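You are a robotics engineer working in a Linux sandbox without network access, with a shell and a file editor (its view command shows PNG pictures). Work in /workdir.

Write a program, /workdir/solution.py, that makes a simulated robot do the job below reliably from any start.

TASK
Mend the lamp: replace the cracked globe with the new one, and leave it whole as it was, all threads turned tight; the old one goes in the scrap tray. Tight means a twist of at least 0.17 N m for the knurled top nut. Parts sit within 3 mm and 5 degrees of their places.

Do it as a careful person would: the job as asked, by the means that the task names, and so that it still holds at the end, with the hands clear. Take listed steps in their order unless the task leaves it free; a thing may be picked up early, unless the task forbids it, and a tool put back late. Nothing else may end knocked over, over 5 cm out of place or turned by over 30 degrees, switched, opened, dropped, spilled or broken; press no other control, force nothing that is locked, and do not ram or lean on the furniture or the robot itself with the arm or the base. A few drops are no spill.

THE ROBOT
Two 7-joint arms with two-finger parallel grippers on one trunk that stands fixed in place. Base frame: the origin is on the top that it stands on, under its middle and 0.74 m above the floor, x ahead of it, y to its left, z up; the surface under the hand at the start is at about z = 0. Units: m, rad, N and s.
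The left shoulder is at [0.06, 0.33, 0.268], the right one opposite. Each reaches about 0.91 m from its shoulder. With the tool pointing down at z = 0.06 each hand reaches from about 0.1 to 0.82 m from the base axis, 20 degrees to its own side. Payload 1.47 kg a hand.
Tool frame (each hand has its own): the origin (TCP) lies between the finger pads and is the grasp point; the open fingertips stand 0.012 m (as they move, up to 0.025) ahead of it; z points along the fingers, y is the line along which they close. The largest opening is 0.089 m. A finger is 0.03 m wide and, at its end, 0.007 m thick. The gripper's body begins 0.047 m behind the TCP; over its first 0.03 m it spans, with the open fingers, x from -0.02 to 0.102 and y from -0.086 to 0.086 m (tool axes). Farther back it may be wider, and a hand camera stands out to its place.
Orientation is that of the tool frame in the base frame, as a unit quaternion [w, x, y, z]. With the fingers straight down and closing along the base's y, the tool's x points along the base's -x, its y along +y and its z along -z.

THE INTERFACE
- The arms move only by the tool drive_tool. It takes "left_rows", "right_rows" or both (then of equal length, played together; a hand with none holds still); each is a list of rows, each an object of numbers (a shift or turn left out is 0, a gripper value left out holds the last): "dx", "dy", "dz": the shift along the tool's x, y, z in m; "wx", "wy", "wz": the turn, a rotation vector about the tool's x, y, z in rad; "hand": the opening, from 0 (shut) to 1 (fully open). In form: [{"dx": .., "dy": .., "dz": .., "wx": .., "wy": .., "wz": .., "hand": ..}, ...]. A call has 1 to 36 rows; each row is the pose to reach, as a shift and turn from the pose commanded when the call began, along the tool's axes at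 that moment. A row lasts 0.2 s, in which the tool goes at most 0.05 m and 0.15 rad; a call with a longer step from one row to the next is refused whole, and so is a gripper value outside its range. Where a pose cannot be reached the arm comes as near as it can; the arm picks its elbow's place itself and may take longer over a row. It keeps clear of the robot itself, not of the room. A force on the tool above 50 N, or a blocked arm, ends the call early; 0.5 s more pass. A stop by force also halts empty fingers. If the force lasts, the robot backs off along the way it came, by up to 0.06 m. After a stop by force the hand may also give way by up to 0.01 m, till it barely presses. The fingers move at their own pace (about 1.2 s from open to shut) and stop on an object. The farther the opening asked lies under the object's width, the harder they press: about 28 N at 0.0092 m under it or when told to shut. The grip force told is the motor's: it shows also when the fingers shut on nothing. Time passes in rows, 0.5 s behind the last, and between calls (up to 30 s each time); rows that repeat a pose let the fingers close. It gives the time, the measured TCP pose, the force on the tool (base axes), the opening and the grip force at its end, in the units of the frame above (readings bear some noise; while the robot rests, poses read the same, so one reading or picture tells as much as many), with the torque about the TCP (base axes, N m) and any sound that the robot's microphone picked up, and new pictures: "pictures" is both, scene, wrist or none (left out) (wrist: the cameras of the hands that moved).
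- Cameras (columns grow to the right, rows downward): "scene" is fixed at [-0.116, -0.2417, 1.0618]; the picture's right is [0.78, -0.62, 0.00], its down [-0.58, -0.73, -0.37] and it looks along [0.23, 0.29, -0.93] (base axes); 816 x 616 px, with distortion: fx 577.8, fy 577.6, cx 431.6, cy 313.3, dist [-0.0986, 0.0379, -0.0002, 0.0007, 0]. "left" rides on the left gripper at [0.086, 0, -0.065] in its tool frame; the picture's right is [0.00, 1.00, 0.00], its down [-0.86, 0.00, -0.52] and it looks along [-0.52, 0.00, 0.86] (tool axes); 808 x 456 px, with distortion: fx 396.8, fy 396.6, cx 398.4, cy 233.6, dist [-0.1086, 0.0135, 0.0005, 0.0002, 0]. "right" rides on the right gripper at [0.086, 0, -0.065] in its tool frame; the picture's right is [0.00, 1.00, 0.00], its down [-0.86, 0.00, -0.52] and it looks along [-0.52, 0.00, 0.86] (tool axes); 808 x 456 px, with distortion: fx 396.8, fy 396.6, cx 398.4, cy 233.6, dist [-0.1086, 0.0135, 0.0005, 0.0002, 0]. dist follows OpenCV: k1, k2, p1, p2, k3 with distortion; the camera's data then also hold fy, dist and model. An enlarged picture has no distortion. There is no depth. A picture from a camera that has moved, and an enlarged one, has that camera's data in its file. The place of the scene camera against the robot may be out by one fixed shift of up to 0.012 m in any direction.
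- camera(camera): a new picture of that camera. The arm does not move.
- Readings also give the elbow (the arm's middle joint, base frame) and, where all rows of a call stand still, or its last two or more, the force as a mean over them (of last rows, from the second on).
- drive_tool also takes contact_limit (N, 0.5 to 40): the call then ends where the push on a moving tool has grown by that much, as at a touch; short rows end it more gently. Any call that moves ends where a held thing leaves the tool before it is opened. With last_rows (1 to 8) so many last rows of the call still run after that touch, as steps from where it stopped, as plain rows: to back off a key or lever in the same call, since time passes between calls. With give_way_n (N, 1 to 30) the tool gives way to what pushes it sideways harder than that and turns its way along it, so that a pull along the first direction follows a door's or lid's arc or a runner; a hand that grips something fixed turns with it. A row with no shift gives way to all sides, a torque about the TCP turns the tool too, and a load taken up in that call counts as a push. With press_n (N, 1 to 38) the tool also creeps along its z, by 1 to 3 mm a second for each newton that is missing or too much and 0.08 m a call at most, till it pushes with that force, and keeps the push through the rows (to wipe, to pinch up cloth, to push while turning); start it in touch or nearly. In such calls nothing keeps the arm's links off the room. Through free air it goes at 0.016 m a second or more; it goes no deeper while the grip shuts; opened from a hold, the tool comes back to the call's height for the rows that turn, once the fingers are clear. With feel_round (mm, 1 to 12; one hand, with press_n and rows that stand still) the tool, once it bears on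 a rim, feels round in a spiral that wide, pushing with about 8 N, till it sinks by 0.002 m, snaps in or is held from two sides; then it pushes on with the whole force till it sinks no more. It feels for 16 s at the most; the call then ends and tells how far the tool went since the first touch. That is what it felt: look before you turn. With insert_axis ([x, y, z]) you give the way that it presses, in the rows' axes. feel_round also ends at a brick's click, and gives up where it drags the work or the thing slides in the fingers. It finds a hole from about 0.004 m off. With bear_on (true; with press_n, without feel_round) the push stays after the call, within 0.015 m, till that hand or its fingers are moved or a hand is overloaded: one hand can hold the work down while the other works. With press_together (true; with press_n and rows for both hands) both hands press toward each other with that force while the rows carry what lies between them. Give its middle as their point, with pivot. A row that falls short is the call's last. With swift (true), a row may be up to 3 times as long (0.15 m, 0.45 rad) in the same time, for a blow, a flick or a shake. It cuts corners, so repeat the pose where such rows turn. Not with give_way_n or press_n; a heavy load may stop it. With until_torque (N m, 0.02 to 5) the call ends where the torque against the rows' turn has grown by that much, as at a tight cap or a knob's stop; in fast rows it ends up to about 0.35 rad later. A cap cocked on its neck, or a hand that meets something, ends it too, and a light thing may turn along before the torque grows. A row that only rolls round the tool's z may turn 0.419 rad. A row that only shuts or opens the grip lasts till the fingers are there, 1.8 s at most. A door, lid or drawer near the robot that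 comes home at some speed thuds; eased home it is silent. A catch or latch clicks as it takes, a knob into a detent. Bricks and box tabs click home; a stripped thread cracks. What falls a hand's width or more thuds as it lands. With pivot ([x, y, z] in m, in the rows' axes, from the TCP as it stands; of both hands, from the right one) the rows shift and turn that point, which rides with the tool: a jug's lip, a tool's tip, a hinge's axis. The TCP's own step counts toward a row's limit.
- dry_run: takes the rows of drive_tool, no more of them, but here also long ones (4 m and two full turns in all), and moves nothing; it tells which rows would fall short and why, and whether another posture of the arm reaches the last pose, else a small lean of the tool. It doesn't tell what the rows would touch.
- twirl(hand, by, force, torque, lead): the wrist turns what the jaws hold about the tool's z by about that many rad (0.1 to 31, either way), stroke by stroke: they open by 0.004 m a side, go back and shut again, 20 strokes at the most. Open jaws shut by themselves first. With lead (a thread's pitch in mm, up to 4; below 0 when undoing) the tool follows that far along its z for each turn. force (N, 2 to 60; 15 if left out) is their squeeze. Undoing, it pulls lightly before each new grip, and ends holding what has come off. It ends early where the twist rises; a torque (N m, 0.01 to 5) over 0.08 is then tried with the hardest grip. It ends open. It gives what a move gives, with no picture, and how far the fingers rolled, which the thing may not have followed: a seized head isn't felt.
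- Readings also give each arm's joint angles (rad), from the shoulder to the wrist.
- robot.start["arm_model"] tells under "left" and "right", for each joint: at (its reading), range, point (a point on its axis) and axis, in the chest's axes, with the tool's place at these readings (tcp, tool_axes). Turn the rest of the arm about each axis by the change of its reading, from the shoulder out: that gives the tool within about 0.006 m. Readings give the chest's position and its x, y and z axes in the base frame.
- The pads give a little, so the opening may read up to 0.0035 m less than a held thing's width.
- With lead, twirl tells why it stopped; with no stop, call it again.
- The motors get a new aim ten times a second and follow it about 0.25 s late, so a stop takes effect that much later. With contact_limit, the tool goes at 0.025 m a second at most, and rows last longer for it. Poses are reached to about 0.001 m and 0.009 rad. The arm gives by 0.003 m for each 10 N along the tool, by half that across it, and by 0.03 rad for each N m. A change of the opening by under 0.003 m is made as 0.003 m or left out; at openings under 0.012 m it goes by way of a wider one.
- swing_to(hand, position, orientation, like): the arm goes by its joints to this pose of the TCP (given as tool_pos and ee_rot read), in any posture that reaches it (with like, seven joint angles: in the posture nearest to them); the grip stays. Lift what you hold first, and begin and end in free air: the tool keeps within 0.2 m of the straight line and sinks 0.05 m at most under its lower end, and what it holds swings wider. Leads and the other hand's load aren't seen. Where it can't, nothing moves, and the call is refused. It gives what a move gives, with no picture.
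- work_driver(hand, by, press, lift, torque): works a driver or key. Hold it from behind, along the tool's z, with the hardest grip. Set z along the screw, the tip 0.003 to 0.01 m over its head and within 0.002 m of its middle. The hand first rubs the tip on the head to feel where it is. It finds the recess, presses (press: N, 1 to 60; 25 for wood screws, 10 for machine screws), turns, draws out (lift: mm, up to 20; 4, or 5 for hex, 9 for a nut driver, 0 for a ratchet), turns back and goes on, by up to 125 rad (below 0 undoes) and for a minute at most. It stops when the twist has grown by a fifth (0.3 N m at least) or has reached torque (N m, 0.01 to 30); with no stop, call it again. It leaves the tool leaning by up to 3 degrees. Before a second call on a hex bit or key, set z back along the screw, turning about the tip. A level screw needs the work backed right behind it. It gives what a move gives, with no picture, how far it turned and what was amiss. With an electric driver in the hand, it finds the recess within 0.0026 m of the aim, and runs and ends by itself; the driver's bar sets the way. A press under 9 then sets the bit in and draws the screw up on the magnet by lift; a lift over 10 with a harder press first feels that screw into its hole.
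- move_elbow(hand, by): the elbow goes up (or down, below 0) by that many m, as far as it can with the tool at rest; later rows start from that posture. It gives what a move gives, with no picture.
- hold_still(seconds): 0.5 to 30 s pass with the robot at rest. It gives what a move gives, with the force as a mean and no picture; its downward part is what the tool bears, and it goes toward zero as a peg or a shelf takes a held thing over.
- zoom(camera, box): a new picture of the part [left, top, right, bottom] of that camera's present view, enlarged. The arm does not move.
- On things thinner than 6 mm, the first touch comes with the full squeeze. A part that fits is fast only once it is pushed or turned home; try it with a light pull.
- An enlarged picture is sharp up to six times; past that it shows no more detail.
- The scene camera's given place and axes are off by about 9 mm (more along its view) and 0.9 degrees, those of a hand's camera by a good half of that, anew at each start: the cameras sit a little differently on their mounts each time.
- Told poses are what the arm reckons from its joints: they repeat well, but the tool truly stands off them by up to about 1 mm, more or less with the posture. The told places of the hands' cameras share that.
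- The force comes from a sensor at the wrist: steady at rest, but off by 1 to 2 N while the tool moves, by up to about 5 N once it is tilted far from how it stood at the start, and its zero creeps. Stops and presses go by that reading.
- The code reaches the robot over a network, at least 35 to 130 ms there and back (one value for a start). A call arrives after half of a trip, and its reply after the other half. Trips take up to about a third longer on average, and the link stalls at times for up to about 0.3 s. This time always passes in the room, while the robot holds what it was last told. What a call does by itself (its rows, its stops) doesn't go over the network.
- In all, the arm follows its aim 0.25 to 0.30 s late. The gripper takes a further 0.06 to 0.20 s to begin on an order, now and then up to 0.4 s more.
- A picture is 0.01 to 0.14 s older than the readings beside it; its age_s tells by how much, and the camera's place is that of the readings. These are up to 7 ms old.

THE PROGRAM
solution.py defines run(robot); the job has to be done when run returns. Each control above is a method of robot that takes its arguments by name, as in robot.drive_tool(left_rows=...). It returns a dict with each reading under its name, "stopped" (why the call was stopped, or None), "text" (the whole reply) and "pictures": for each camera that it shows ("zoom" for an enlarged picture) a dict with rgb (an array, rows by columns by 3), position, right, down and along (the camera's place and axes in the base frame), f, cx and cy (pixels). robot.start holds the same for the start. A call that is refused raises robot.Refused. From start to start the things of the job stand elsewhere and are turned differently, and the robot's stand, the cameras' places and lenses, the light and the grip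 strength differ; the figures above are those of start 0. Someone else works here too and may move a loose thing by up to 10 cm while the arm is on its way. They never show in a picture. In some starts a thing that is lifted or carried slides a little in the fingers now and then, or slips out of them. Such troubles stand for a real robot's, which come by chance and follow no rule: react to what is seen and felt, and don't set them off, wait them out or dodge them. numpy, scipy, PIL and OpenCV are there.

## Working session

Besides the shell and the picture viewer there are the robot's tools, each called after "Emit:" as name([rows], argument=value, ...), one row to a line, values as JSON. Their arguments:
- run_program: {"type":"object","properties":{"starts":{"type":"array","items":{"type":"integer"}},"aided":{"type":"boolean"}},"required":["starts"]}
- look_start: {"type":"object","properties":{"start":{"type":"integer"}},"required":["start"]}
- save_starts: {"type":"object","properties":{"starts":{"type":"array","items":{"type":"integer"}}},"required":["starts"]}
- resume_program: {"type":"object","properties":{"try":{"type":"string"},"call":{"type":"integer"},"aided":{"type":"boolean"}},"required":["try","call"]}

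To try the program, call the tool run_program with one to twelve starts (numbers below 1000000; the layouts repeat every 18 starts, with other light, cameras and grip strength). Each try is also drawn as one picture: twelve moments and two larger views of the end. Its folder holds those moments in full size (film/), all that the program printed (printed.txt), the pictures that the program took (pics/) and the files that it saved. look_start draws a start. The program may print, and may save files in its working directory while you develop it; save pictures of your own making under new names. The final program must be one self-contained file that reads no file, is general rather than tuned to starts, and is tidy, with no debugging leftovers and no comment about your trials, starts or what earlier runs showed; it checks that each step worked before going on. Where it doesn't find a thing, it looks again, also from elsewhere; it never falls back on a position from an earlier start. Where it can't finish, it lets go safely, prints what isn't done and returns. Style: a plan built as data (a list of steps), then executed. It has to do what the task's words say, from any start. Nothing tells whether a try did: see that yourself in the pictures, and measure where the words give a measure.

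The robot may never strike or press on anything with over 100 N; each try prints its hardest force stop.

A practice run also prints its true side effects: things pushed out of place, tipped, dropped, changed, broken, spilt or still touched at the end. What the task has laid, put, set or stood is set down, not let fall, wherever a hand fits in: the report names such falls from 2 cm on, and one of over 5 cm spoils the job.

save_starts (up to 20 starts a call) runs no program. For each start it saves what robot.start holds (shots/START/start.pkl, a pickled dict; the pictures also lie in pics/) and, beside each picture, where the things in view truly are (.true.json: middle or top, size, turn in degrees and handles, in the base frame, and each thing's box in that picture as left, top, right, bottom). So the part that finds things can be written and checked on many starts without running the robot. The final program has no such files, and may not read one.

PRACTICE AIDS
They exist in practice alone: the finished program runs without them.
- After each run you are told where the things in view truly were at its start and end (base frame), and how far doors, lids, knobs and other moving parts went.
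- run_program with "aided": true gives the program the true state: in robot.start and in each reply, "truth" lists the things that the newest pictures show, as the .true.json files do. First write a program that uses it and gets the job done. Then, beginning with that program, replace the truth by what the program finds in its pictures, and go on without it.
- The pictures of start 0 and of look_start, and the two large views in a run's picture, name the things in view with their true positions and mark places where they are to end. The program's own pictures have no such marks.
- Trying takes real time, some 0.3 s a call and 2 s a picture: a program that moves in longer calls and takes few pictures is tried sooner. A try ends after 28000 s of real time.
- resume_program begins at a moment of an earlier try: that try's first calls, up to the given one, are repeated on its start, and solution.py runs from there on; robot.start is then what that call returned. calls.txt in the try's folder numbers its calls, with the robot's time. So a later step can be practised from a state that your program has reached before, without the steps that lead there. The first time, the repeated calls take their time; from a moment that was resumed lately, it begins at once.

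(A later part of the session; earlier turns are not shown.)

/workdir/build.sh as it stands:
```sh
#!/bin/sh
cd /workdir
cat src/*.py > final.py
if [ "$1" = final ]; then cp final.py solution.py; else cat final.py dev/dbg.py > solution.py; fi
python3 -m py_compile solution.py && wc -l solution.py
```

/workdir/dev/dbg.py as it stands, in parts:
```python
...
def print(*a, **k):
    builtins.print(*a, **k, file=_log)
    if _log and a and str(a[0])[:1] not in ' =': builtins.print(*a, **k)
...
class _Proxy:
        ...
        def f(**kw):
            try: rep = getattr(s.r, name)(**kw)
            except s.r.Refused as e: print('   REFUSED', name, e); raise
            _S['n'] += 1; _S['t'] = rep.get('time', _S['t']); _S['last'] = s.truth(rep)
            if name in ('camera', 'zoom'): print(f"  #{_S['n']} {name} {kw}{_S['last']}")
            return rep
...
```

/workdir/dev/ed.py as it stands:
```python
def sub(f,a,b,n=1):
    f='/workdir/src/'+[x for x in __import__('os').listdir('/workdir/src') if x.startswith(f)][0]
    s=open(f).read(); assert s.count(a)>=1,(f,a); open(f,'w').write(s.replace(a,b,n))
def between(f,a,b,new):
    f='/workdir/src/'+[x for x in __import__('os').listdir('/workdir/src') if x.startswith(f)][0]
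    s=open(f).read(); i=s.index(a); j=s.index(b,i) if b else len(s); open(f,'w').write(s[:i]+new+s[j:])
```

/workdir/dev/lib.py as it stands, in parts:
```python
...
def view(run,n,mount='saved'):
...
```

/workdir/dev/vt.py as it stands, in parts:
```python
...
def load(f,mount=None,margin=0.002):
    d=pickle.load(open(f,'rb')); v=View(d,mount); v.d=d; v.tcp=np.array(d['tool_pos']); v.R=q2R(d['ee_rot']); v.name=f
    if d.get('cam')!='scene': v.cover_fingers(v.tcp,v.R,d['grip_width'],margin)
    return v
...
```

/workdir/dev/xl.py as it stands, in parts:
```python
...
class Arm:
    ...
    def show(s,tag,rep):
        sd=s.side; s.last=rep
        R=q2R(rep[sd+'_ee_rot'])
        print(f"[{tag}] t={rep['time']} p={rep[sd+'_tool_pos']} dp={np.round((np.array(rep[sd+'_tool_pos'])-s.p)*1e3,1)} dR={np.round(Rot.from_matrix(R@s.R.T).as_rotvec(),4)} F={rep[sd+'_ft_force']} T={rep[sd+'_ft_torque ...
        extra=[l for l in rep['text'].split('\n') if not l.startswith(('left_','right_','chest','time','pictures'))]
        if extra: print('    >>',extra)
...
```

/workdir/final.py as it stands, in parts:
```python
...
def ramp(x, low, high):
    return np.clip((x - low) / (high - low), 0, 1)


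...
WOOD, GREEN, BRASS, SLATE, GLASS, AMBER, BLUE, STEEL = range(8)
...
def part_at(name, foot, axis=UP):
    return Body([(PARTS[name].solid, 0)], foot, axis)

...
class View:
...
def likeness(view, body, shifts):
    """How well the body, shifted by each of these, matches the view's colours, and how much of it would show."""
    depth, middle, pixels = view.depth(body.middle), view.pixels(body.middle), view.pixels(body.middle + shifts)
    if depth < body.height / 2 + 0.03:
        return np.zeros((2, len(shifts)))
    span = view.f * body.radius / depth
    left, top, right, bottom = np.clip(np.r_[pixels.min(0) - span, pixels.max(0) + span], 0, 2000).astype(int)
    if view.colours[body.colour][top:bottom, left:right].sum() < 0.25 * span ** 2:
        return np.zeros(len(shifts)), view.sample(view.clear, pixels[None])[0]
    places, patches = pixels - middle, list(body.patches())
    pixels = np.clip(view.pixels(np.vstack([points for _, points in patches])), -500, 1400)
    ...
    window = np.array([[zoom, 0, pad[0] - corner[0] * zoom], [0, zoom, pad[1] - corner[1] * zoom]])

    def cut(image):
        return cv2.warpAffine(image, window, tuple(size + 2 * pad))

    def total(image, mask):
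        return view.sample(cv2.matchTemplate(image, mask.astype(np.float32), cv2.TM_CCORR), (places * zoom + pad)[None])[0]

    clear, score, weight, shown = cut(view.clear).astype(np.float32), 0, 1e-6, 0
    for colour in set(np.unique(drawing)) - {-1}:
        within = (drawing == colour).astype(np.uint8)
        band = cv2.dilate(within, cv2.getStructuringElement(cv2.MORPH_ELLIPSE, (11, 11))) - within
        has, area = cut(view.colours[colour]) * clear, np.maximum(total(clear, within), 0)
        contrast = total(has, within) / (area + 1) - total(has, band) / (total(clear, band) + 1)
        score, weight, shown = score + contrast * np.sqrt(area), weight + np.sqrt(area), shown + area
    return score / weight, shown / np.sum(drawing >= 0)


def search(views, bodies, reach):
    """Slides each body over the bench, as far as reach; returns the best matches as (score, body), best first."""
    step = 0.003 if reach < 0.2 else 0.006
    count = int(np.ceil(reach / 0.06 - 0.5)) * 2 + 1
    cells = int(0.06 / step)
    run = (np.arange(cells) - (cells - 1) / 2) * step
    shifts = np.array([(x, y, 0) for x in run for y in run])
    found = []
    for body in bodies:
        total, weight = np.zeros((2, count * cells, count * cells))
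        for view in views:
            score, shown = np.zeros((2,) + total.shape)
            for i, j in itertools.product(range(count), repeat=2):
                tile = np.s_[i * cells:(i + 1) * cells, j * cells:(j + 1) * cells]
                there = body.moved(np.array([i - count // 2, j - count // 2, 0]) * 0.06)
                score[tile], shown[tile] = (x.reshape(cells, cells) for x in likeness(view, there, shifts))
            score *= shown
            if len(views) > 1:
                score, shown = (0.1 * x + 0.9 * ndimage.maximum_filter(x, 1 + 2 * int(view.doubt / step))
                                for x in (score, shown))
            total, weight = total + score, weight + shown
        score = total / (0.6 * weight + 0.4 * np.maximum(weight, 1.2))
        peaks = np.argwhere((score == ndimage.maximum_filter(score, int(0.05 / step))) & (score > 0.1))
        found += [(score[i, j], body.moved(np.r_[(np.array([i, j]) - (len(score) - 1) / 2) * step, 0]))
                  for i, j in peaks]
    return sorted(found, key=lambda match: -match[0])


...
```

```bash
cd /workdir && grep -h -o "hand out of reach.*" runs/04*/log.txt runs/03*/log.txt | cut -c1-300 | sort | uniq -c; grep -h -B3 "fell short\|another posture\|refused a move" runs/043*/log.txt | cut -c1-330 | grep -v "^--"; python3 - <<'E'
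import pickle,numpy as np
s=pickle.load(open('/workdir/shots/0/start.pkl','rb')); print(np.array(s['arm_model']['left']['range']))
E
```

```text
      1 hand out of reach, approached as far as the arm can: row 14 (row 14: the arm would meet the other arm; short by 0.004 m and 0.14 rad)
      1 hand out of reach, approached as far as the arm can: row 16 (row 16: the arm would meet the other arm; short by 0.002 m and 0.07 rad)
      1 hand out of reach, approached as far as the arm can: row 16 (row 16: the arm would meet the other arm; short by 0.002 m and 0.157 rad)
      1 hand out of reach, approached as far as the arm can: row 2 (row 2: the arm is stretched; short by 0.019 m and 0.0 rad)
      1 hand out of reach, approached as far as the arm can: row 4 (row 4: the arm would meet the other arm; short by 0.025 m and 0.0 rad)
    search lamp v[3] 0.15: 0.43[224 -308] 0.14[296 -328] 0.13[280 -248]
 calibrate left lamp 
  #6 t23 l rows19 wz2.45  p[218.8 -302.3 293.4] e[-4.7 5.2 10.6] r[-1 -4 450] w88.8/0 F[0.0 0.0 0.1] T0.00 q[1.25 0.74 0.16 0.79 -0.11 1.61 -0.97] <tray [195 -609 20] y100 t0> left hand out of reach, approached as far as the arm can: row 16 (row 16: the arm would meet the other arm; short by 0.002 m and 0.07 rad)
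find the lamp, the scrap tray and the new globe: the left arm fell short
  #13 t45 r swing  p[-30.7 -73.0 570.7] e[0.3 -0.0 0.2] r[0 -2 -2] w88.8/0 F[0.1 0.0 -0.2] T0.00 q[1.83 -0.39 0.04 1.38 0.02 2.09 2.29] like[1.93 -0.39 -0.01 1.38 -0.00 2.09 2.32]
   REFUSED swing_to it found no way there; nothing moved
  #13 t45 r swing  p[-30.7 -73.0 570.7] e[26.0 2.5 20.7] r[60 25 -106] w88.8/0 F[0.1 0.0 -0.2] T0.00 q[1.83 -0.39 0.04 1.38 0.02 2.09 2.29] like[2.00 -0.36 -0.00 1.42 0.00 2.09 2.30]
loosen the top nut: the right arm refused a move: it found no way there; nothing moved
  #202 t341 l rows4 wz-0.00  p[131.7 -149.3 339.5] e[0.3 -0.1 -0.5] r[6 0 2] w57.6/28 F[0.8 0.1 -1.2] T0.01 q[1.22 0.02 0.20 1.69 -0.01 1.43 -0.01] <old [131 -150 291] y-89 t0>
 travel left cost 25.2
  #203 t350 r swing  p[100.2 -386.5 549.4] e[0.4 -0.2 -0.6] r[1 2 0] w88.8/0 F[0.1 0.6 -0.5] T0.02 q[0.51 -0.96 -0.13 1.61 -0.18 2.48 -2.15] like[2.90 -1.04 0.08 1.55 0.14 2.62 0.63]
put the cracked globe in the scrap tray: the right arm took another posture than planned
    fit cowl v[15] foot[125.3 -180.3 315.8] d[-0.2 -0.2 0.6] tilt[3 3] found 0.85
    fit cowl v[15] foot[125.5 -180.1 315.5] d[-0.5 -0.2 0.9] tilt[5 5] found 0.88
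  #171 t293 l rows6 wz0.00  p[124.8 -179.8 214.6] e[0.1 0.2 100.0] r[-3 1 2] w51.7/25 F[0.2 0.1 -0.1] T0.00 q[1.02 0.17 0.45 1.89 -0.08 1.09 -0.93] <cowl [125 -180 197] y147 t0> left hand out of reach, approached as far as the arm can: row 4 (row 4: the arm would meet the other arm; short by 0.025 m and 0.0 rad)
set the cowl aside: the left arm fell short
    search lamp v[3] 0.15: 0.65[124 -149]
 calibrate left lamp 
  #4 t16 l rows19 wz-2.45  p[125.8 -138.3 301.2] e[1.3 10.2 18.4] r[2 6 -783] w88.8/0 F[-0.2 -0.1 0.0] T0.00 q[1.11 -0.02 0.32 1.85 0.01 1.31 -0.74] left hand out of reach, approached as far as the arm can: row 14 (row 14: the arm would meet the other arm; short by 0.004 m and 0.14 rad)
find the lamp, the scrap tray and the new globe: the left arm fell short
    search new v[0, 1, 2] 0.75: 0.24[249 153] 0.21[735 9] 0.17[777 279]
 travel left cost 16.1
  #6 t27 r swing  p[123.9 -375.1 523.7] e[-0.4 -0.5 -0.2] r[-1 2 -4] w88.8/0 F[0.0 0.0 0.1] T0.00 q[-0.06 -0.95 -0.08 1.77 -0.09 2.31 1.72] like[0.97 -1.05 -0.15 1.73 -0.20 2.45 2.63]
find the lamp, the scrap tray and the new globe: the right arm took another posture than planned
[[-3.05433  3.05433]
 [-2.02458  2.05949]
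 [-3.05433  3.05433]
 [-0.05236  3.15905]
 [-3.05433  3.05433]
 [-1.65806  3.10669]
 [-3.05433  3.05433]]
```

```bash
cd /workdir && cat > dev/e1.py <<'E'
exec(open('/workdir/dev/ed.py').read())
between('d',"    clear, score, weight, shown = cut","def search(",'''    def band(mask):
        return cv2.dilate(mask, cv2.getStructuringElement(cv2.MORPH_ELLIPSE, (11, 11))) - mask

    def share(image, mask):
        return total(image * clear, mask) / (total(clear, mask) + 1)

    clear, score, weight = cut(view.clear).astype(np.float32), 0, 1e-6
    for colour in set(np.unique(drawing)) - {-1}:
        within, has = (drawing == colour).astype(np.uint8), cut(view.colours[colour])
        root = np.sqrt(np.maximum(total(clear, within), 0))
        score, weight = score + root * (share(has, within) - share(has, band(within))), weight + root
    whole = (drawing >= 0).astype(np.uint8)
    on_ground = ramp(share(cut(np.maximum(view.colours[WOOD], view.colours[BLUE])), band(whole)), 0.1, 0.4)
    return on_ground * score / weight, np.maximum(total(clear, whole), 0) / whole.sum()


''')
sub('d','''"""How well the body, shifted by each of these, matches the view's colours, and how much of it would show."""''',
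'''"""How well the body, shifted by each of these, matches the view's colours, and how much of it would show.
    It has to stand out from the bench or the tray, so that the pictures on the leaflet do not match."""''')
E
python3 dev/e1.py && ./build.sh; export OMP_NUM_THREADS=1; (python3 dev/t66.py $(seq 1000 1029) $(seq 0 17) > dev/o1.txt 2>&1 &  python3 dev/t66.py $(seq 1030 1059) $(seq 18 35) > dev/o2.txt 2>&1; wait); cat > dev/flt.py <<'E'
import sys,re
for l in sys.stdin:
    ps=l.split('|')[1:]; bad=False
    for p in ps:
        t=re.match(r' \w+ +([\d.-]+) e?([ \d-]+)',p); f=re.search(r'F([\d.]+)',p)
        tv=0 if '-' in t[1] else float(t[1]); fv=float(f[1]) if f else 0
        bad|= tv<.45 or fv>.28
    if bad or not ps: print(l.rstrip())
E
cat dev/o1.txt dev/o2.txt | python3 dev/flt.py
cat > dev/t70.py <<'E'
exec(open('/workdir/dev/lib.py').read())
for run,ns in (('043_start1018',(12,13,14)),('043_start1047',(16,)),('043_start1047',(0,1,2)),('039_start64',(60,61,62)),('039_start58',(0,1,2))):
    vs=[view(run,n) for n in ns]
    for name in ('top nut','cowl','shade','cracked globe'):
        print(run,ns,name,[f'{s:.2f} {b.foot[:2].round(3)}' for s,b in search(vs,[part_at(name,[.3,0,0])],.75)[:4]])
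    print(vs[-1].d['truth'])
E
python3 dev/t70.py
```

```text
1716 solution.py
1003 L13 | lamp 0.56 e32 F0.31( 0.05,-0.09) | tray 0.63 e46 F0.18(-0.36, 0.68) | new  0.73 e40                    6s
1005 L15 | lamp 0.65 e15 F0.13( 0.20,-0.09) | tray 0.60 e13 F0.18( 0.15,-0.01) | new  0.71 e20 F0.38( 0.16, 0.06) 9s
1007 L17 | lamp 0.61 e 7 F0.27( 0.20, 0.06) | tray 0.56 e12 F0.15( 0.17, 0.23) | new  0.14 e21 F0.13( 0.44,-0.10) 9s
1008 L 0 | lamp 0.57 e22 F0.12( 0.13, 0.01) | tray 0.38 e18 F0.11( 0.87,-0.50) | new  0.70 e24                    8s
1013 L 5 | lamp 0.67 e14 F0.15( 0.46,-0.15) | tray 0.62 e 5 F0.31(-0.16,-0.10) | new  0.67 e22 F0.20( 0.01,-0.27) 12s
1018 L10 | lamp 0.60 e 7 F0.19( 0.20, 0.06) | tray 0.46 e18                    | new  ---- ---                    8s
1020 L12 | lamp 0.59 e17 F0.21( 0.07, 0.07) | tray 0.38 e18 F0.13( 0.19,-0.14) | new  0.70 e14 F0.12(-0.28,-0.25) 8s
1021 L13 | lamp 0.61 e33 F0.37( 0.06,-0.10) | tray 0.66 e13 F0.10( 0.05,-0.57) | new  0.74 e18                    7s
1029 L 3 | lamp 0.58 e26 F0.15( 0.04,-0.00) | tray 0.47 e21 F0.41( 0.07, 0.14) | new  0.71 e13 F0.22( 0.18,-0.21) 10s
   3 L 3 | lamp 0.65 e18 F0.12( 0.19, 0.02) | tray 0.42 e29 F0.11( 0.02, 0.06) | new  0.69 e43 F0.15( 0.09, 0.09) 9s
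  13 L13 | lamp 0.51 e16 F0.21(-0.00,-0.48) | tray 0.66 e 0                    | new  0.12 e20                    8s
1031 L 5 | lamp 0.34 e19                    | tray 0.52 e22 F0.34( 0.32, 0.16) | new  0.71 e19                    10s
1038 L12 | lamp 0.67 e24 F0.13( 0.03, 0.05) | tray 0.43 e46 F0.11( 0.15,-0.19) | new  0.66 e28 F0.15( 0.14,-0.04) 10s
1047 L 3 | lamp 0.53 e58 F0.14( 0.03,-0.18) | tray ---- --- F0.44( 0.16, 0.21) | new  0.41 e16                    11s
1049 L 5 | lamp 0.41 e33 F0.14( 0.48,-0.14) | tray 0.59 e22 F0.31( 0.17, 0.17) | new  ---- --- F0.12( 0.45,-0.20) 11s
  24 L 6 | lamp 0.69 e 4 F0.18( 0.32,-0.45) | tray 0.55 e18 F0.12(-0.07, 0.00) | new  0.44 e54                    9s
  31 L13 | lamp 0.63 e21 F0.30( 0.05,-0.11) | tray 0.55 e 0                    | new  0.83 e37 F0.10(-0.04,-0.43) 7s
  35 L17 | lamp 0.55 e15 F0.12( 0.38,-0.03) | tray 0.60 e21 F0.36( 0.16, 0.20) | new  0.80 e16 F0.14( 0.38, 0.31) 13s
043_start1018 (12, 13, 14) top nut ['0.42 [ 0.069 -0.261]', '0.33 [0.405 0.141]', '0.16 [ 0.069 -0.057]']
043_start1018 (12, 13, 14) cowl ['0.33 [0.111 0.123]', '0.31 [0.255 0.213]', '0.26 [0.177 0.249]', '0.25 [0.207 0.117]']
043_start1018 (12, 13, 14) shade ['0.44 [ 0.129 -0.057]', '0.26 [0.207 0.057]', '0.23 [ 0.087 -0.117]', '0.18 [0.363 0.117]']
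043_start1018 (12, 13, 14) cracked globe ['0.41 [ 0.741 -0.345]', '0.35 [ 0.591 -0.747]', '0.28 [-0.117 -0.399]', '0.23 [0.753 0.069]']
{'new': ([0.123, -0.193, 0.04], 176.0, 0), 'shade': ([0.13, -0.05, 0.179], -90.0, 0), 'cowl': ([0.13, -0.05, 0.207], -90.0, 0), 'nut': ([0.077, -0.257, 0.01], 10.0, 180), 'old': ([0.13, -0.05, 0.134], -90.0, 0), 'leaf': ([0.423, 0.227, 0.133], -84.0, 0), 'tank': ([0.13, -0.05, 0.112], -90.0, 0), 'tray': ([0.182, 0.153, 0.02], -117.0, 0)}
043_start1047 (16,) top nut ['0.59 [ 0.309 -0.207]', '0.58 [0.357 0.015]', '0.30 [0.417 0.345]', '0.24 [0.513 0.129]']
043_start1047 (16,) cowl ['0.75 [ 0.735 -0.147]', '0.59 [0.189 0.021]', '0.32 [ 0.573 -0.057]', '0.28 [ 0.567 -0.027]']
043_start1047 (16,) shade ['0.41 [ 0.111 -0.159]', '0.31 [ 0.153 -0.081]', '0.25 [0.357 0.015]', '0.14 [ 0.363 -0.033]']
043_start1047 (16,) cracked globe ['0.12 [ 0.393 -0.741]']
{'new': ([0.225, -0.158, 0.04], 179.0, 0), 'shade': ([0.132, -0.05, 0.179], -89.0, 0), 'cowl': ([0.185, 0.02, 0.007], -54.0, 0), 'nut': ([0.306, -0.211, 0.01], -84.0, 0), 'old': ([0.132, -0.05, 0.134], -89.0, 0), 'leaf': ([0.394, 0.146, 0.133], -89.0, 0), 'tank': ([0.131, -0.05, 0.112], -88.0, 0), 'tray': ([0.138, 0.143, 0.02], -70.0, 0)}
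043_start1047 (0, 1, 2) top nut ['0.39 [ 0.105 -0.021]', '0.24 [0.471 0.129]', '0.23 [ 0.465 -0.747]', '0.20 [0.273 0.045]']
043_start1047 (0, 1, 2) cowl ['0.33 [0.087 0.159]', '0.32 [0.129 0.231]', '0.31 [0.057 0.159]', '0.31 [0.129 0.273]']
043_start1047 (0, 1, 2) shade ['0.44 [ 0.165 -0.015]', '0.16 [0.309 0.207]', '0.11 [0.327 0.051]']
043_start1047 (0, 1, 2) cracked globe ['0.55 [ 0.747 -0.345]', '0.31 [ 0.591 -0.747]', '0.27 [0.747 0.045]', '0.26 [0.591 0.705]']
{'new': ([0.225, -0.158, 0.04], 179.0, 0), 'shade': ([0.13, -0.05, 0.179], -90.0, 0), 'cowl': ([0.13, -0.05, 0.207], -90.0, 0), 'nut': ([0.13, -0.05, 0.224], -90.0, 0), 'old': ([0.13, -0.05, 0.134], -90.0, 0), 'leaf': ([0.394, 0.146, 0.133], -89.0, 0)}
039_start64 (60, 61, 62) top nut ['0.56 [0.243 0.003]', '0.52 [0.423 0.099]', '0.48 [0.513 0.669]', '0.25 [0.195 0.687]']
039_start64 (60, 61, 62) cowl ['0.48 [0.279 0.195]', '0.26 [ 0.225 -0.195]', '0.24 [ 0.747 -0.423]', '0.24 [0.345 0.381]']
039_start64 (60, 61, 62) shade ['0.85 [ 0.315 -0.081]', '0.15 [0.411 0.099]', '0.12 [0.345 0.261]']
039_start64 (60, 61, 62) cracked globe ['0.52 [0.255 0.675]', '0.49 [0.561 0.669]', '0.47 [0.153 0.663]', '0.41 [ 0.759 -0.363]']
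{'new': ([0.122, -0.193, 0.04], 177.0, 0), 'shade': ([0.32, -0.091, 0.022], -106.0, 0), 'cowl': ([0.229, -0.211, 0.007], -61.0, 0), 'nut': ([0.245, 0.0, 0.01], -55.0, 0), 'leaf': ([0.423, 0.227, 0.133], -84.0, 0), 'tray': ([0.182, 0.153, 0.02], -117.0, 0), 'tank': ([0.13, -0.05, 0.112], -90.0, 0), 'old': ([0.184, 0.152, 0.044], -100.0, 0)}
039_start58 (0, 1, 2) top nut ['0.29 [ 0.363 -0.213]', '0.16 [ 0.489 -0.543]', '0.13 [0.723 0.645]', '0.11 [ 0.483 -0.159]']
039_start58 (0, 1, 2) cowl ['0.42 [ 0.591 -0.399]', '0.41 [ 0.699 -0.369]', '0.40 [ 0.633 -0.531]', '0.39 [0.063 0.081]']
039_start58 (0, 1, 2) shade ['0.43 [ 0.447 -0.207]', '0.28 [ 0.435 -0.261]', '0.28 [ 0.537 -0.225]', '0.19 [ 0.519 -0.555]']
039_start58 (0, 1, 2) cracked globe ['0.41 [-0.057  0.285]', '0.34 [-0.357 -0.021]', '0.25 [-0.447 -0.015]', '0.20 [ 0.087 -0.705]']
{'new': ([0.287, 0.029, 0.04], 143.0, 0), 'shade': ([0.438, -0.198, 0.179], 135.0, 0), 'cowl': ([0.438, -0.198, 0.207], 135.0, 0), 'nut': ([0.438, -0.198, 0.224], 135.0, 0), 'old': ([0.438, -0.198, 0.134], 135.0, 0), 'tank': ([0.438, -0.198, 0.112], 135.0, 0)}
```

```bash
cd /workdir && wc -l src/*.py dev/dbg.py && cat build.sh && cat src/a_head.py src/b_shapes.py
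```

```text
   52 src/a_head.py
  153 src/b_shapes.py
  163 src/c_vision.py
   76 src/d_search.py
   99 src/e_chain.py
   52 src/f_room.py
  137 src/g_route.py
  162 src/h_arm.py
  240 src/i_job.py
  477 src/j_work.py
  105 dev/dbg.py
 1716 total
#!/bin/sh
cd /workdir
cat src/*.py > final.py
if [ "$1" = final ]; then cp final.py solution.py; else cat final.py dev/dbg.py > solution.py; fi
python3 -m py_compile solution.py && wc -l solution.py
"""Mend the lamp: strip it, swap the cracked globe for the new one, and build it up again."""
import itertools
from collections import namedtuple
from contextlib import suppress

import cv2
import numpy as np
from scipy import ndimage
from scipy.sparse.csgraph import dijkstra
from scipy.spatial.transform import Rotation

UP = np.array([0.0, 0.0, 1.0])
DOWNWARD = np.diag([-1.0, 1.0, -1.0])
CIRCLE = np.array([(np.cos(a), np.sin(a)) for a in np.arange(20) * np.pi / 10])


class Trouble(Exception):
    """A step did not work out as it should."""


def unit(v):
    return v / np.linalg.norm(v, axis=-1, keepdims=True)


def turned(rotvec):
    return Rotation.from_rotvec(rotvec).as_matrix()


def roll_between(axes, other_axes):
    turn = axes.T @ other_axes
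    return np.arctan2(turn[1, 0], turn[0, 0])


def apart(a, b):
    """How far two places are from each other, seen from above."""
    return np.linalg.norm((a - b)[..., :2], axis=-1)


def ramp(x, low, high):
    return np.clip((x - low) / (high - low), 0, 1)


def frame_of(axis):
    """Three axes as columns, the last along the given one."""
    first = unit(np.cross([0, 1, 0] if abs(axis[1]) < 0.9 else [1, 0, 0], axis))
    return np.column_stack([first, np.cross(axis, first), axis])


def fingertip(width):
    """How far the fingertips stand ahead of the TCP at this opening."""
    return np.sqrt(0.055 ** 2 - (width / 2 - 0.009) ** 2) - 0.030


# ---------------------------------------------------------------- shapes

WOOD, GREEN, BRASS, SLATE, GLASS, AMBER, BLUE, STEEL = range(8)


class Solid:
    """A body of revolution. Its outline is (radius, height) in mm, anticlockwise; creases are corners that show."""

    def __init__(self, colour, outline, creases=()):
        self.colour = colour
        self.r, self.z = np.array(outline, float).T / 1000
        self.radius, self.height, self.bore = self.r.max(), self.z.max(), self.r.min()
        self.crease = np.isin(np.arange(len(outline)), creases)
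        self.dr, self.dz = np.roll(self.r, -1) - self.r, np.roll(self.z, -1) - self.z
        section = np.zeros((int(self.height * 4000) + 5, int(self.radius * 4000) + 5), np.uint8)
        cv2.fillPoly(section, [np.round(np.c_[self.r, self.z] * 4000 + [0, 2]).astype(np.int32)], 1)
        self.section = cv2.erode(section, np.ones((5, 5), np.uint8)).astype(bool)

    def holds(self, points):
        row = np.clip(points[..., 2] * 4000 + 2.5, 0, self.section.shape[0] - 1).astype(int)
        column = np.minimum(np.hypot(points[..., 0], points[..., 1]) * 4000 + 0.5, self.section.shape[1] - 1)
        return self.section[row, column.astype(int)]

    def edges(self, eye):
        """Points and tangents of the lines that an eye sees on it, all in its own frame."""
        reach, bearing = np.hypot(eye[0], eye[1]), np.arctan2(eye[1], eye[0])
        points, tangents = [], []
        for i in np.flatnonzero(self.r > 0.001):
            angle = np.linspace(0, 2 * np.pi, int(24 + 1200 * self.r[i]), endpoint=False)
            before, after = (self.dz[k] * (reach * np.cos(angle - bearing) - self.r[i])
                             > self.dr[k] * (eye[2] - self.z[i]) for k in (i - 1, i))
            angle = angle[(before | after) if self.crease[i] else (before != after)]
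            points.append(np.c_[self.r[i] * np.cos(angle), self.r[i] * np.sin(angle), self.z[i] + 0 * angle])
            tangents.append(np.c_[-np.sin(angle), np.cos(angle), 0 * angle])
        for i in np.flatnonzero((self.dz > 0.001) & (self.r > 0.001)):
            graze = (self.r[i] + self.dr[i] / self.dz[i] * (eye[2] - self.z[i])) / max(reach, 1e-6)
            count = int(1 + np.hypot(self.dr[i], self.dz[i]) / 0.004)
            for angle in bearing + np.array([1, -1]) * np.arccos(graze) if abs(graze) < 1 else ():
                flat = np.array([np.cos(angle), np.sin(angle), 0])
                side = self.dr[i] * flat + self.dz[i] * UP
                points.append(self.r[i] * flat + self.z[i] * UP + np.outer((np.arange(count) + 0.5) / count, side))
                tangents.append(np.tile(unit(side), (count, 1)))
        return np.vstack(points), np.vstack(tangents)


class Body:
    """Solids that move as one, each as (solid, height of its foot), with the place of the foot and the axis."""

    def __init__(self, solids, foot, axis=UP):
        self.solids, self.foot, self.axis = solids, np.array(foot, float), np.array(axis, float)
        self.radius = max(solid.radius for solid, _ in solids)
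        self.height = max(solid.height + lift for solid, lift in solids)
        self.colour = solids[0][0].colour
        self.hollow = min(solid.bore for solid, _ in solids) > 0.01

    @property
    def middle(self):
        return self.foot + self.axis * self.height / 2

    def moved(self, shift, turn=(0, 0, 0)):
        axis = turned(turn) @ self.axis if np.any(turn) else self.axis
        return Body(self.solids, self.middle + shift - axis * self.height / 2, axis)

    def hides(self, points, eye):
        """Which of the points it hides from the eye."""
        axes = frame_of(self.axis)
        start, way = (points - self.foot) @ axes, unit(eye - points) @ axes
        steps = np.cumsum(np.linspace(0.0005, 0.004, 120))
        path = start[:, None] + way[:, None] * steps[:, None]
        return np.any([solid.holds(path - lift * UP).any(1) for solid, lift in self.solids], 0)

    def edges(self, eye):
        """Points, tangents, outward directions and colours of its lines."""
        axes = frame_of(self.axis)
        found = []
        for solid, lift in self.solids:
            points, tangents = solid.edges((eye - self.foot) @ axes - lift * UP)
            outward = points - UP * solid.height / 2
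            found.append(((points + lift * UP) @ axes.T + self.foot, tangents @ axes.T, outward @ axes.T,
                          np.full(len(points), solid.colour)))
        return [np.concatenate(column) for column in zip(*found)]

    def rings(self, radii, heights):
        ring = CIRCLE @ frame_of(self.axis)[:, :2].T
        return self.foot + np.multiply.outer(radii, ring) + np.multiply.outer(heights, self.axis)[:, None]

    def drums(self):
        """Upright cylinders that hold it, as (x, y, radius, bottom, top)."""
        if self.axis[2] < 0.95:
            return [(*self.middle[:2], np.hypot(self.radius, self.height / 2), 0, self.middle[2] + self.radius)]
        return [(*self.foot[:2], solid.radius, self.foot[2] + lift, self.foot[2] + lift + solid.height)
                for solid, lift in self.solids]

    def mouths(self):
        return self.rings([self.solids[0][0].bore] * 2, [0, self.height])

    def patches(self):
        """Convex sets of points that draw it from the foot up, each with its colour."""
        for solid, lift in self.solids:
            rings = self.rings(solid.r, solid.z + lift)
            for i in np.flatnonzero(solid.dz > 0):
                yield solid.colour, rings[i:i + 2].reshape(-1, 3)


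class Tray(Body):
    """The scrap tray, as a block turned by a yaw."""
    axis, radius, height, hollow, colour = UP, 0.107, 0.04, False, BLUE

    def __init__(self, foot, yaw):
        self.foot, self.yaw = np.array(foot, float), yaw

    def moved(self, shift, turn=(0, 0, 0)):
        return Tray(self.foot + shift, self.yaw + turn[2])

    def drums(self):
        return [(*self.foot[:2], self.radius, 0, self.height)]

    def patches(self):
        corners = np.array(list(itertools.product((-0.084, 0.084), (-0.064, 0.064), (0, self.height))))
        yield BLUE, self.foot + corners @ turned(self.yaw * UP).T


TANK = Solid(GREEN, [(0, 0), (60, 0), (60, 32), (56.5, 45), (44, 55), (20, 63), (0, 63)])
GALLERY = Solid(BRASS, [(0, 0), (20, 0), (20, 26.5), (35, 26.5), (35, 39), (32, 39), (32, 31), (0, 31)], (4, 5))
ROD = Solid(STEEL, [(0, 0), (3, 0), (3, 127), (1.6, 130.5), (0, 130.5)])
GLOBE = [(26, 0), (29, 0), (29, 80), (26, 80)]
NEW_GLOBE, OLD_GLOBE = Solid(GLASS, GLOBE, (2, 3)), Solid(AMBER, GLOBE, (2, 3))
SHADE = Solid(GREEN, [(3.8, 0), (59, 0), (59, 1.2), (22, 27), (22, 43), (3.8, 43)], (4, 5))
COWL = Solid(SLATE, [(3.8, 0), (27, 0), (27, 8.9), (10, 14), (3.8, 14)], (2, 4))
NUT = Solid(BRASS, [(0, 0), (11, 0), (12, 1), (12.05, 11.7), (7.1, 18.8), (0, 18.8)], (3,))


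# Heights of a part's foot on the lamp (seat), where it first meets the lamp on its way down (entry), how far over
# its seat it may seem to stand and yet be home (leeway), and the height of the TCP over its foot (grip);
# the width that the jaws read on it, and the opening to go round it with.
Part = namedtuple('Part', 'solid seat entry leeway grip width opening')
PARTS = {
    'cracked globe': Part(OLD_GLOBE, 0.094, 0.103, 0.003, 0.088, 0.057, 0.089),
    'new globe': Part(NEW_GLOBE, 0.094, 0.103, 0.003, 0.088, 0.057, 0.089),
    'shade': Part(SHADE, 0.157, 0.185, 0.006, 0.0527, 0.0435, 0.068),
    'cowl': Part(COWL, 0.200, 0.2245, 0.006, 0.024, 0.0528, 0.074),
    'top nut': Part(NUT, 0.214, 0.2245, 0.0017, 0.0278, 0.024, 0.045),
}
ROD_TIP, THREAD_START, THREAD_PITCH, TRAY_FLOOR = 0.2245, 0.2201, 0.001, 0.004


def lamp_with(names, foot):
    return Body([(TANK, 0), (GALLERY, 0.063), (ROD, 0.094)] + [PARTS[name][:2] for name in names], foot)


def part_at(name, foot, axis=UP):
    return Body([(PARTS[name].solid, 0)], foot, axis)
```

```bash
cd /workdir && cat src/c_vision.py src/d_search.py
```

```text
# ---------------------------------------------------------------- pictures

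def colour_maps(rgb):
    """For each colour of the job, how surely each pixel has it (0 to 1), judged against the bench's wood."""
    red, green, blue = np.log(cv2.GaussianBlur(rgb, (0, 0), 0.8) + 4).transpose(2, 0, 1)
    a, b = red - green, blue - green
    wood = np.array([0.125, -0.17, np.log(110)])
    for spread in (0.09, 0.06, 0.06):
        near = (np.hypot(a - wood[0], b - wood[1]) < spread) & (green > np.log(55))
        if near.mean() > 0.02:
            wood = np.array([np.median(x[near]) for x in (a, b, green)])
    a, b, light = a - wood[0], b - wood[1], green - wood[2]
    cool, tint = 0.8 * b - 0.6 * a, 0.8 * a + 0.6 * b
    tint = cv2.GaussianBlur(tint.astype(np.float32), (0, 0), 0.8)
    grey = ramp(abs(tint + 0.01), 0.08, 0.04)
    maps = {
        WOOD: ramp(cool - 0.08 * light, 0.11, 0.07) * ramp(cool, -0.30, -0.20) * ramp(abs(tint), 0.06, 0.035),
        GREEN: ramp(tint, -0.10, -0.18) * ramp(cool, 0.10, 0.18),
        BRASS: ramp(tint, -0.03, -0.055) * ramp(abs(tint + 0.03 - 0.43 * cool), 0.10, 0.06) * ramp(cool, 0.05, 0.0),
        SLATE: grey * ramp(cool, 0.14, 0.20) * ramp(light, -1.9, -1.5) * ramp(light, 0.25, 0.05),
        GLASS: ramp(abs(tint + 0.2 * cool), 0.032, 0.016) * ramp(cool, 0.06, 0.11) * ramp(light, 0.06, 0.16),
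        AMBER: ramp(cool, -0.04, -0.12) * ramp(light, -0.1, -0.3) * ramp(tint, 0.08, 0.04),
        BLUE: grey * ramp(cool, 0.22, 0.27) * ramp(cool, 0.46, 0.40),
        STEEL: grey * ramp(cool, 0.08, 0.14) * ramp(light, -0.2, 0.1),
    }
    return {colour: share.astype(np.float32) for colour, share in maps.items()}


class View:
    """A picture freed of distortion, with the camera's place and a mask of where the room shows in it."""

    def __init__(self, picture, mount=None):
        rgb = np.asarray(picture['rgb'], np.float32)
        lens = np.array([[picture['f'], 0, picture['cx']], [0, picture.get('fy', picture['f']), picture['cy']],
                         [0, 0, 1.0]])
        self.size = (rgb.shape[1] + 60, rgb.shape[0] + 30)
        self.f, self.centre = picture['f'], np.array([picture['cx'] + 30, picture['cy'] + 15])
        plain = np.array([[self.f, 0, self.centre[0]], [0, self.f, self.centre[1]], [0, 0, 1.0]])
        dist = np.array(picture.get('dist', [0] * 5), float)
        source = cv2.initUndistortRectifyMap(lens, dist, None, plain, self.size, cv2.CV_32FC1)
        inside = cv2.remap(np.ones(rgb.shape[:2], np.uint8), *source, cv2.INTER_NEAREST)
        self.clear, self.roomy = cv2.erode(inside, np.ones((5, 5), np.uint8)), np.ones_like(inside)
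        rgb = np.maximum(cv2.remap(rgb, *source, cv2.INTER_CUBIC), 0)
        self.colours, self.tones = colour_maps(rgb), np.sqrt(rgb + 4)
        self.told_eye = np.array(picture['position'], float)
        told_axes = np.array([picture[key] for key in ('right', 'down', 'along')], float).T
        self.told_axes = Rotation.from_matrix(told_axes).as_matrix()
        self.remount(mount)

    def remount(self, mount):
        """Corrects the told place by a shift and a turn in the camera's axes, if these are known."""
        self.doubt, mount = (0.02, np.zeros(6)) if mount is None else (0.004, mount)
        self.eye = self.told_eye + self.told_axes @ mount[:3]
        self.axes = self.told_axes @ turned(mount[3:])

    def depth(self, points):
        return (points - self.eye) @ self.axes[:, 2]

    def pixels(self, points):
        local = (points - self.eye) @ self.axes
        return self.centre + self.f * local[..., :2] / np.maximum(local[..., 2:], 0.01)

    def place(self, pixels, height):
        """Where the rays through these pixels come to that height."""
        flat = (np.asarray(pixels, float) - self.centre) / self.f
        way = np.concatenate([flat, np.ones(flat.shape[:-1] + (1,))], -1) @ self.axes.T
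        return self.eye + way * (height - self.eye[2]) / np.minimum(way[..., 2:], -1e-3)

    def sample(self, image, pixels):
        flat = np.clip(pixels, -9, 3000).astype(np.float32).reshape(-1, pixels.shape[-2], 2)
        return cv2.remap(image, flat, None, cv2.INTER_LINEAR).reshape(pixels.shape[:-1] + image.shape[2:])

    def fill(self, image, points, value, corner=0, zoom=1):
        pixels = (np.clip(self.pixels(points), -9000, 9000) - corner) * zoom
        cv2.fillConvexPoly(image, cv2.convexHull(np.round(pixels * 8).astype(np.int32)), int(value), shift=3)

    def cover_balls(self, centres, radii, within=np.inf):
        """Marks where the robot shows; only what is nearer than within hides the things looked for."""
        for centre, radius, depth in zip(centres, radii, self.depth(centres)):
            if depth > radius:
                outline = centre + radius * CIRCLE @ frame_of(unit(centre - self.eye))[:, :2].T
                self.fill(self.clear if depth < within else self.roomy, outline, 0)

    def cover_body(self, body):
        for _, points in body.patches():
            self.fill(self.clear, body.middle + 1.1 * (points - body.middle), 0)

    def cover_fingers(self, tcp, axes, width, margin):
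        tip, inner = fingertip(width) + margin, width / 2 - margin / 2
        finger = [(inner, tip), (inner + 0.009 + margin, tip), (inner + 0.015 + margin, tip - 0.016),
                  (inner + 0.024 + margin, tip - 0.05), (inner, tip - 0.05)]
        lever = [(inner + 0.004, tip - 0.042), (inner + 0.026 + margin, tip - 0.034), (0.086, -0.05), (0.012, -0.05)]
        for side, corners in itertools.product((-1, 1), (finger, lever)):
            points = [(x * (0.015 + margin), side * y, z) for x in (-1, 1) for y, z in corners]
            self.fill(self.clear, tcp + np.array(points) @ axes.T, 0)


def edge_offsets(view, body, others, reach):
    """Follows the body's lines in the view: their points, normals in the picture, offsets there, and weights."""
    points, tangents, outward, colours = body.edges(view.eye)
    pixels = view.pixels(points)
    keep = view.sample(view.clear, pixels[None])[0] > 0
    for other in [body] + others:
        keep[keep] = ~other.hides(points[keep], view.eye)
    points, pixels, colours = points[keep], pixels[keep], colours[keep]
    if len(points) == 0:
        return points, pixels, np.zeros(0), np.zeros(0)
    along = unit(view.pixels(points + 1e-4 * tangents[keep]) - pixels + 1e-9)
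    normal = along[:, ::-1] * [1, -1]
    normal *= np.sign(np.sum(normal * (view.pixels(points + 0.01 * outward[keep]) - pixels), 1, keepdims=True) + 1e-9)
    step = max(0.5, reach / 12)
    run = np.arange(-20, 21) * step
    grid = pixels[:, None, None] + normal[:, None, None] * run[:, None, None] \
        + along[:, None, None] * np.array([-1.5, 0, 1.5])[:, None]
    if reach > 3:
        share = np.zeros(grid.shape[:2])
        for colour in set(colours):
            share[colours == colour] = view.sample(view.colours[colour], grid[colours == colour]).mean(2)
        strength = ndimage.correlate1d(share, np.r_[np.ones(6), 0, -np.ones(6)] / 6, axis=1)
    else:
        tones = view.sample(view.tones, grid).mean(2)
        slope = ndimage.gaussian_filter1d(tones, 1.5, axis=1, order=1) / step
        hue = slope - slope.mean(2, keepdims=True)
        strength = np.sqrt(np.sum(slope ** 2 + 8 * hue ** 2, 2)) / 1.5
    usable = ndimage.minimum_filter1d(view.sample(view.clear, grid).min(2), 5, axis=1)
    best = 1 + np.argmax((strength * usable * np.exp(-0.5 * (run / reach) ** 2))[:, 1:-1], 1)
    low, top, high = (strength[np.arange(len(best)), best + k] for k in (-1, 0, 1))
    offset = run[best] + step * np.clip((high - low) / (2 * np.maximum(2 * top - low - high, 1e-6)), -1, 1)
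    return points, normal, offset, ramp(top, 0.15, 0.6) * usable[np.arange(len(best)), best]


def fit(views, body, slack, others=(), reaches=(8, 5, 2.5, 2, 1.5), mount=None, axes=np.eye(3)):
    """Fits a body's lines to the views; slack says how far it may shift along and turn about the axes.
    With a mount, that is fitted too. Returns the body, the mount and the share of its lines that were found."""
    prior = np.r_[np.maximum(slack, 1e-6), np.array([0.007] * 3 + [0.008] * 3) * (1e-5 if mount is None else 1),
                  np.full(3 * len(views), 0.0004 if len(views) > 1 else 1e-6)]
    state = np.zeros(len(prior))
    if mount is not None:
        state[6:12] = mount
    for reach in reaches:
        rows, offsets, weights = [], [], []
        for k, view in enumerate(views):
            if mount is not None:
                view.remount(state[6:12])
            posed = body.moved(axes @ (state[:3] + state[12 + 3 * k:15 + 3 * k]), axes @ state[3:6])
            points, normal, offset, weight = edge_offsets(view, posed, list(others), reach)
            local = (points - view.eye) @ view.axes
            pull = view.f / local[:, 2:] * np.c_[normal, -np.sum(normal * local[:, :2], 1) / local[:, 2]]
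            row = np.zeros((len(points), len(prior)))
            row[:, :3] = row[:, 12 + 3 * k:15 + 3 * k] = pull @ view.axes.T @ axes
            row[:, 3:6] = np.cross((points - posed.middle) @ axes, row[:, :3])
            row[:, 6:9], row[:, 9:12] = -pull, np.cross(pull, local)
            rows.append(row), offsets.append(offset), weights.append(weight)
        rows, offsets, weights = (np.concatenate(x) for x in (rows, offsets, weights))
        change = np.zeros(len(prior))
        for scale in np.array([1.0, 0.6, 0.4, 0.3, 0.3]) * reach:
            trust = weights / (1 + ((offsets - rows @ change) / scale) ** 2) ** 2 / (1.5 + scale) ** 2
            change = np.linalg.solve(rows.T * trust @ rows + np.diag(prior ** -2.0),
                                     rows.T * trust @ offsets - state / prior ** 2)
        state += change
    found = np.sum((weights > 0.3) & (abs(offsets - rows @ change) < 1.0)) / max(len(offsets), 25)
    return body.moved(axes @ state[:3], axes @ state[3:6]), state[6:12], found

def likeness(view, body, shifts):
    """How well the body, shifted by each of these, matches the view's colours, and how much of it would show.
    It has to stand out from the bench or the tray, so that the pictures on the leaflet do not match."""
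    depth, middle, pixels = view.depth(body.middle), view.pixels(body.middle), view.pixels(body.middle + shifts)
    if depth < body.height / 2 + 0.03:
        return np.zeros((2, len(shifts)))
    span = view.f * body.radius / depth
    left, top, right, bottom = np.clip(np.r_[pixels.min(0) - span, pixels.max(0) + span], 0, 2000).astype(int)
    if view.colours[body.colour][top:bottom, left:right].sum() < 0.25 * span ** 2:
        return np.zeros(len(shifts)), view.sample(view.clear, pixels[None])[0]
    places, patches = pixels - middle, list(body.patches())
    pixels = np.clip(view.pixels(np.vstack([points for _, points in patches])), -500, 1400)
    low, high = pixels.min(0), pixels.max(0) + 1
    zoom = min(1.0, 36 / min(high - low))
    corner, pad = low - 7 / zoom, np.ceil(abs(places).max(0) * zoom).astype(int) + 1
    size = np.ceil((high - low) * zoom).astype(int) + 15
    drawing = np.full(size[::-1], -1, np.int16)
    for colour, points in patches:
        view.fill(drawing, points, colour, corner, zoom)
    if body.hollow:
        ends = np.zeros((2,) + drawing.shape, np.uint8)
        for end, ring in zip(ends, body.mouths()):
            view.fill(end, ring, 1, corner, zoom)
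        drawing[ends.all(0)] = -1
    window = np.array([[zoom, 0, pad[0] - corner[0] * zoom], [0, zoom, pad[1] - corner[1] * zoom]])

    def cut(image):
        return cv2.warpAffine(image, window, tuple(size + 2 * pad))

    def total(image, mask):
        return view.sample(cv2.matchTemplate(image, mask.astype(np.float32), cv2.TM_CCORR), (places * zoom + pad)[None])[0]

    def band(mask):
        return cv2.dilate(mask, cv2.getStructuringElement(cv2.MORPH_ELLIPSE, (11, 11))) - mask

    def share(image, mask):
        return total(image * clear, mask) / (total(clear, mask) + 1)

    clear, score, weight = cut(view.clear).astype(np.float32), 0, 1e-6
    for colour in set(np.unique(drawing)) - {-1}:
        within, has = (drawing == colour).astype(np.uint8), cut(view.colours[colour])
        root = np.sqrt(np.maximum(total(clear, within), 0))
        score, weight = score + root * (share(has, within) - share(has, band(within))), weight + root
    whole = (drawing >= 0).astype(np.uint8)
    on_ground = ramp(share(cut(np.maximum(view.colours[WOOD], view.colours[BLUE])), band(whole)), 0.1, 0.4)
    return on_ground * score / weight, np.maximum(total(clear, whole), 0) / whole.sum()


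def search(views, bodies, reach):
    """Slides each body over the bench, as far as reach; returns the best matches as (score, body), best first."""
    step = 0.003 if reach < 0.2 else 0.006
    count = int(np.ceil(reach / 0.06 - 0.5)) * 2 + 1
    cells = int(0.06 / step)
    run = (np.arange(cells) - (cells - 1) / 2) * step
    shifts = np.array([(x, y, 0) for x in run for y in run])
    found = []
    for body in bodies:
        total, weight = np.zeros((2, count * cells, count * cells))
        for view in views:
            score, shown = np.zeros((2,) + total.shape)
            for i, j in itertools.product(range(count), repeat=2):
                tile = np.s_[i * cells:(i + 1) * cells, j * cells:(j + 1) * cells]
                there = body.moved(np.array([i - count // 2, j - count // 2, 0]) * 0.06)
                score[tile], shown[tile] = (x.reshape(cells, cells) for x in likeness(view, there, shifts))
            score *= shown
            if len(views) > 1:
                score, shown = (0.1 * x + 0.9 * ndimage.maximum_filter(x, 1 + 2 * int(view.doubt / step))
                                for x in (score, shown))
            total, weight = total + score, weight + shown
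        score = total / (0.6 * weight + 0.4 * np.maximum(weight, 1.2))
        peaks = np.argwhere((score == ndimage.maximum_filter(score, int(0.05 / step))) & (score > 0.1))
        found += [(score[i, j], body.moved(np.r_[(np.array([i, j]) - (len(score) - 1) / 2) * step, 0]))
                  for i, j in peaks]
    return sorted(found, key=lambda match: -match[0])
```

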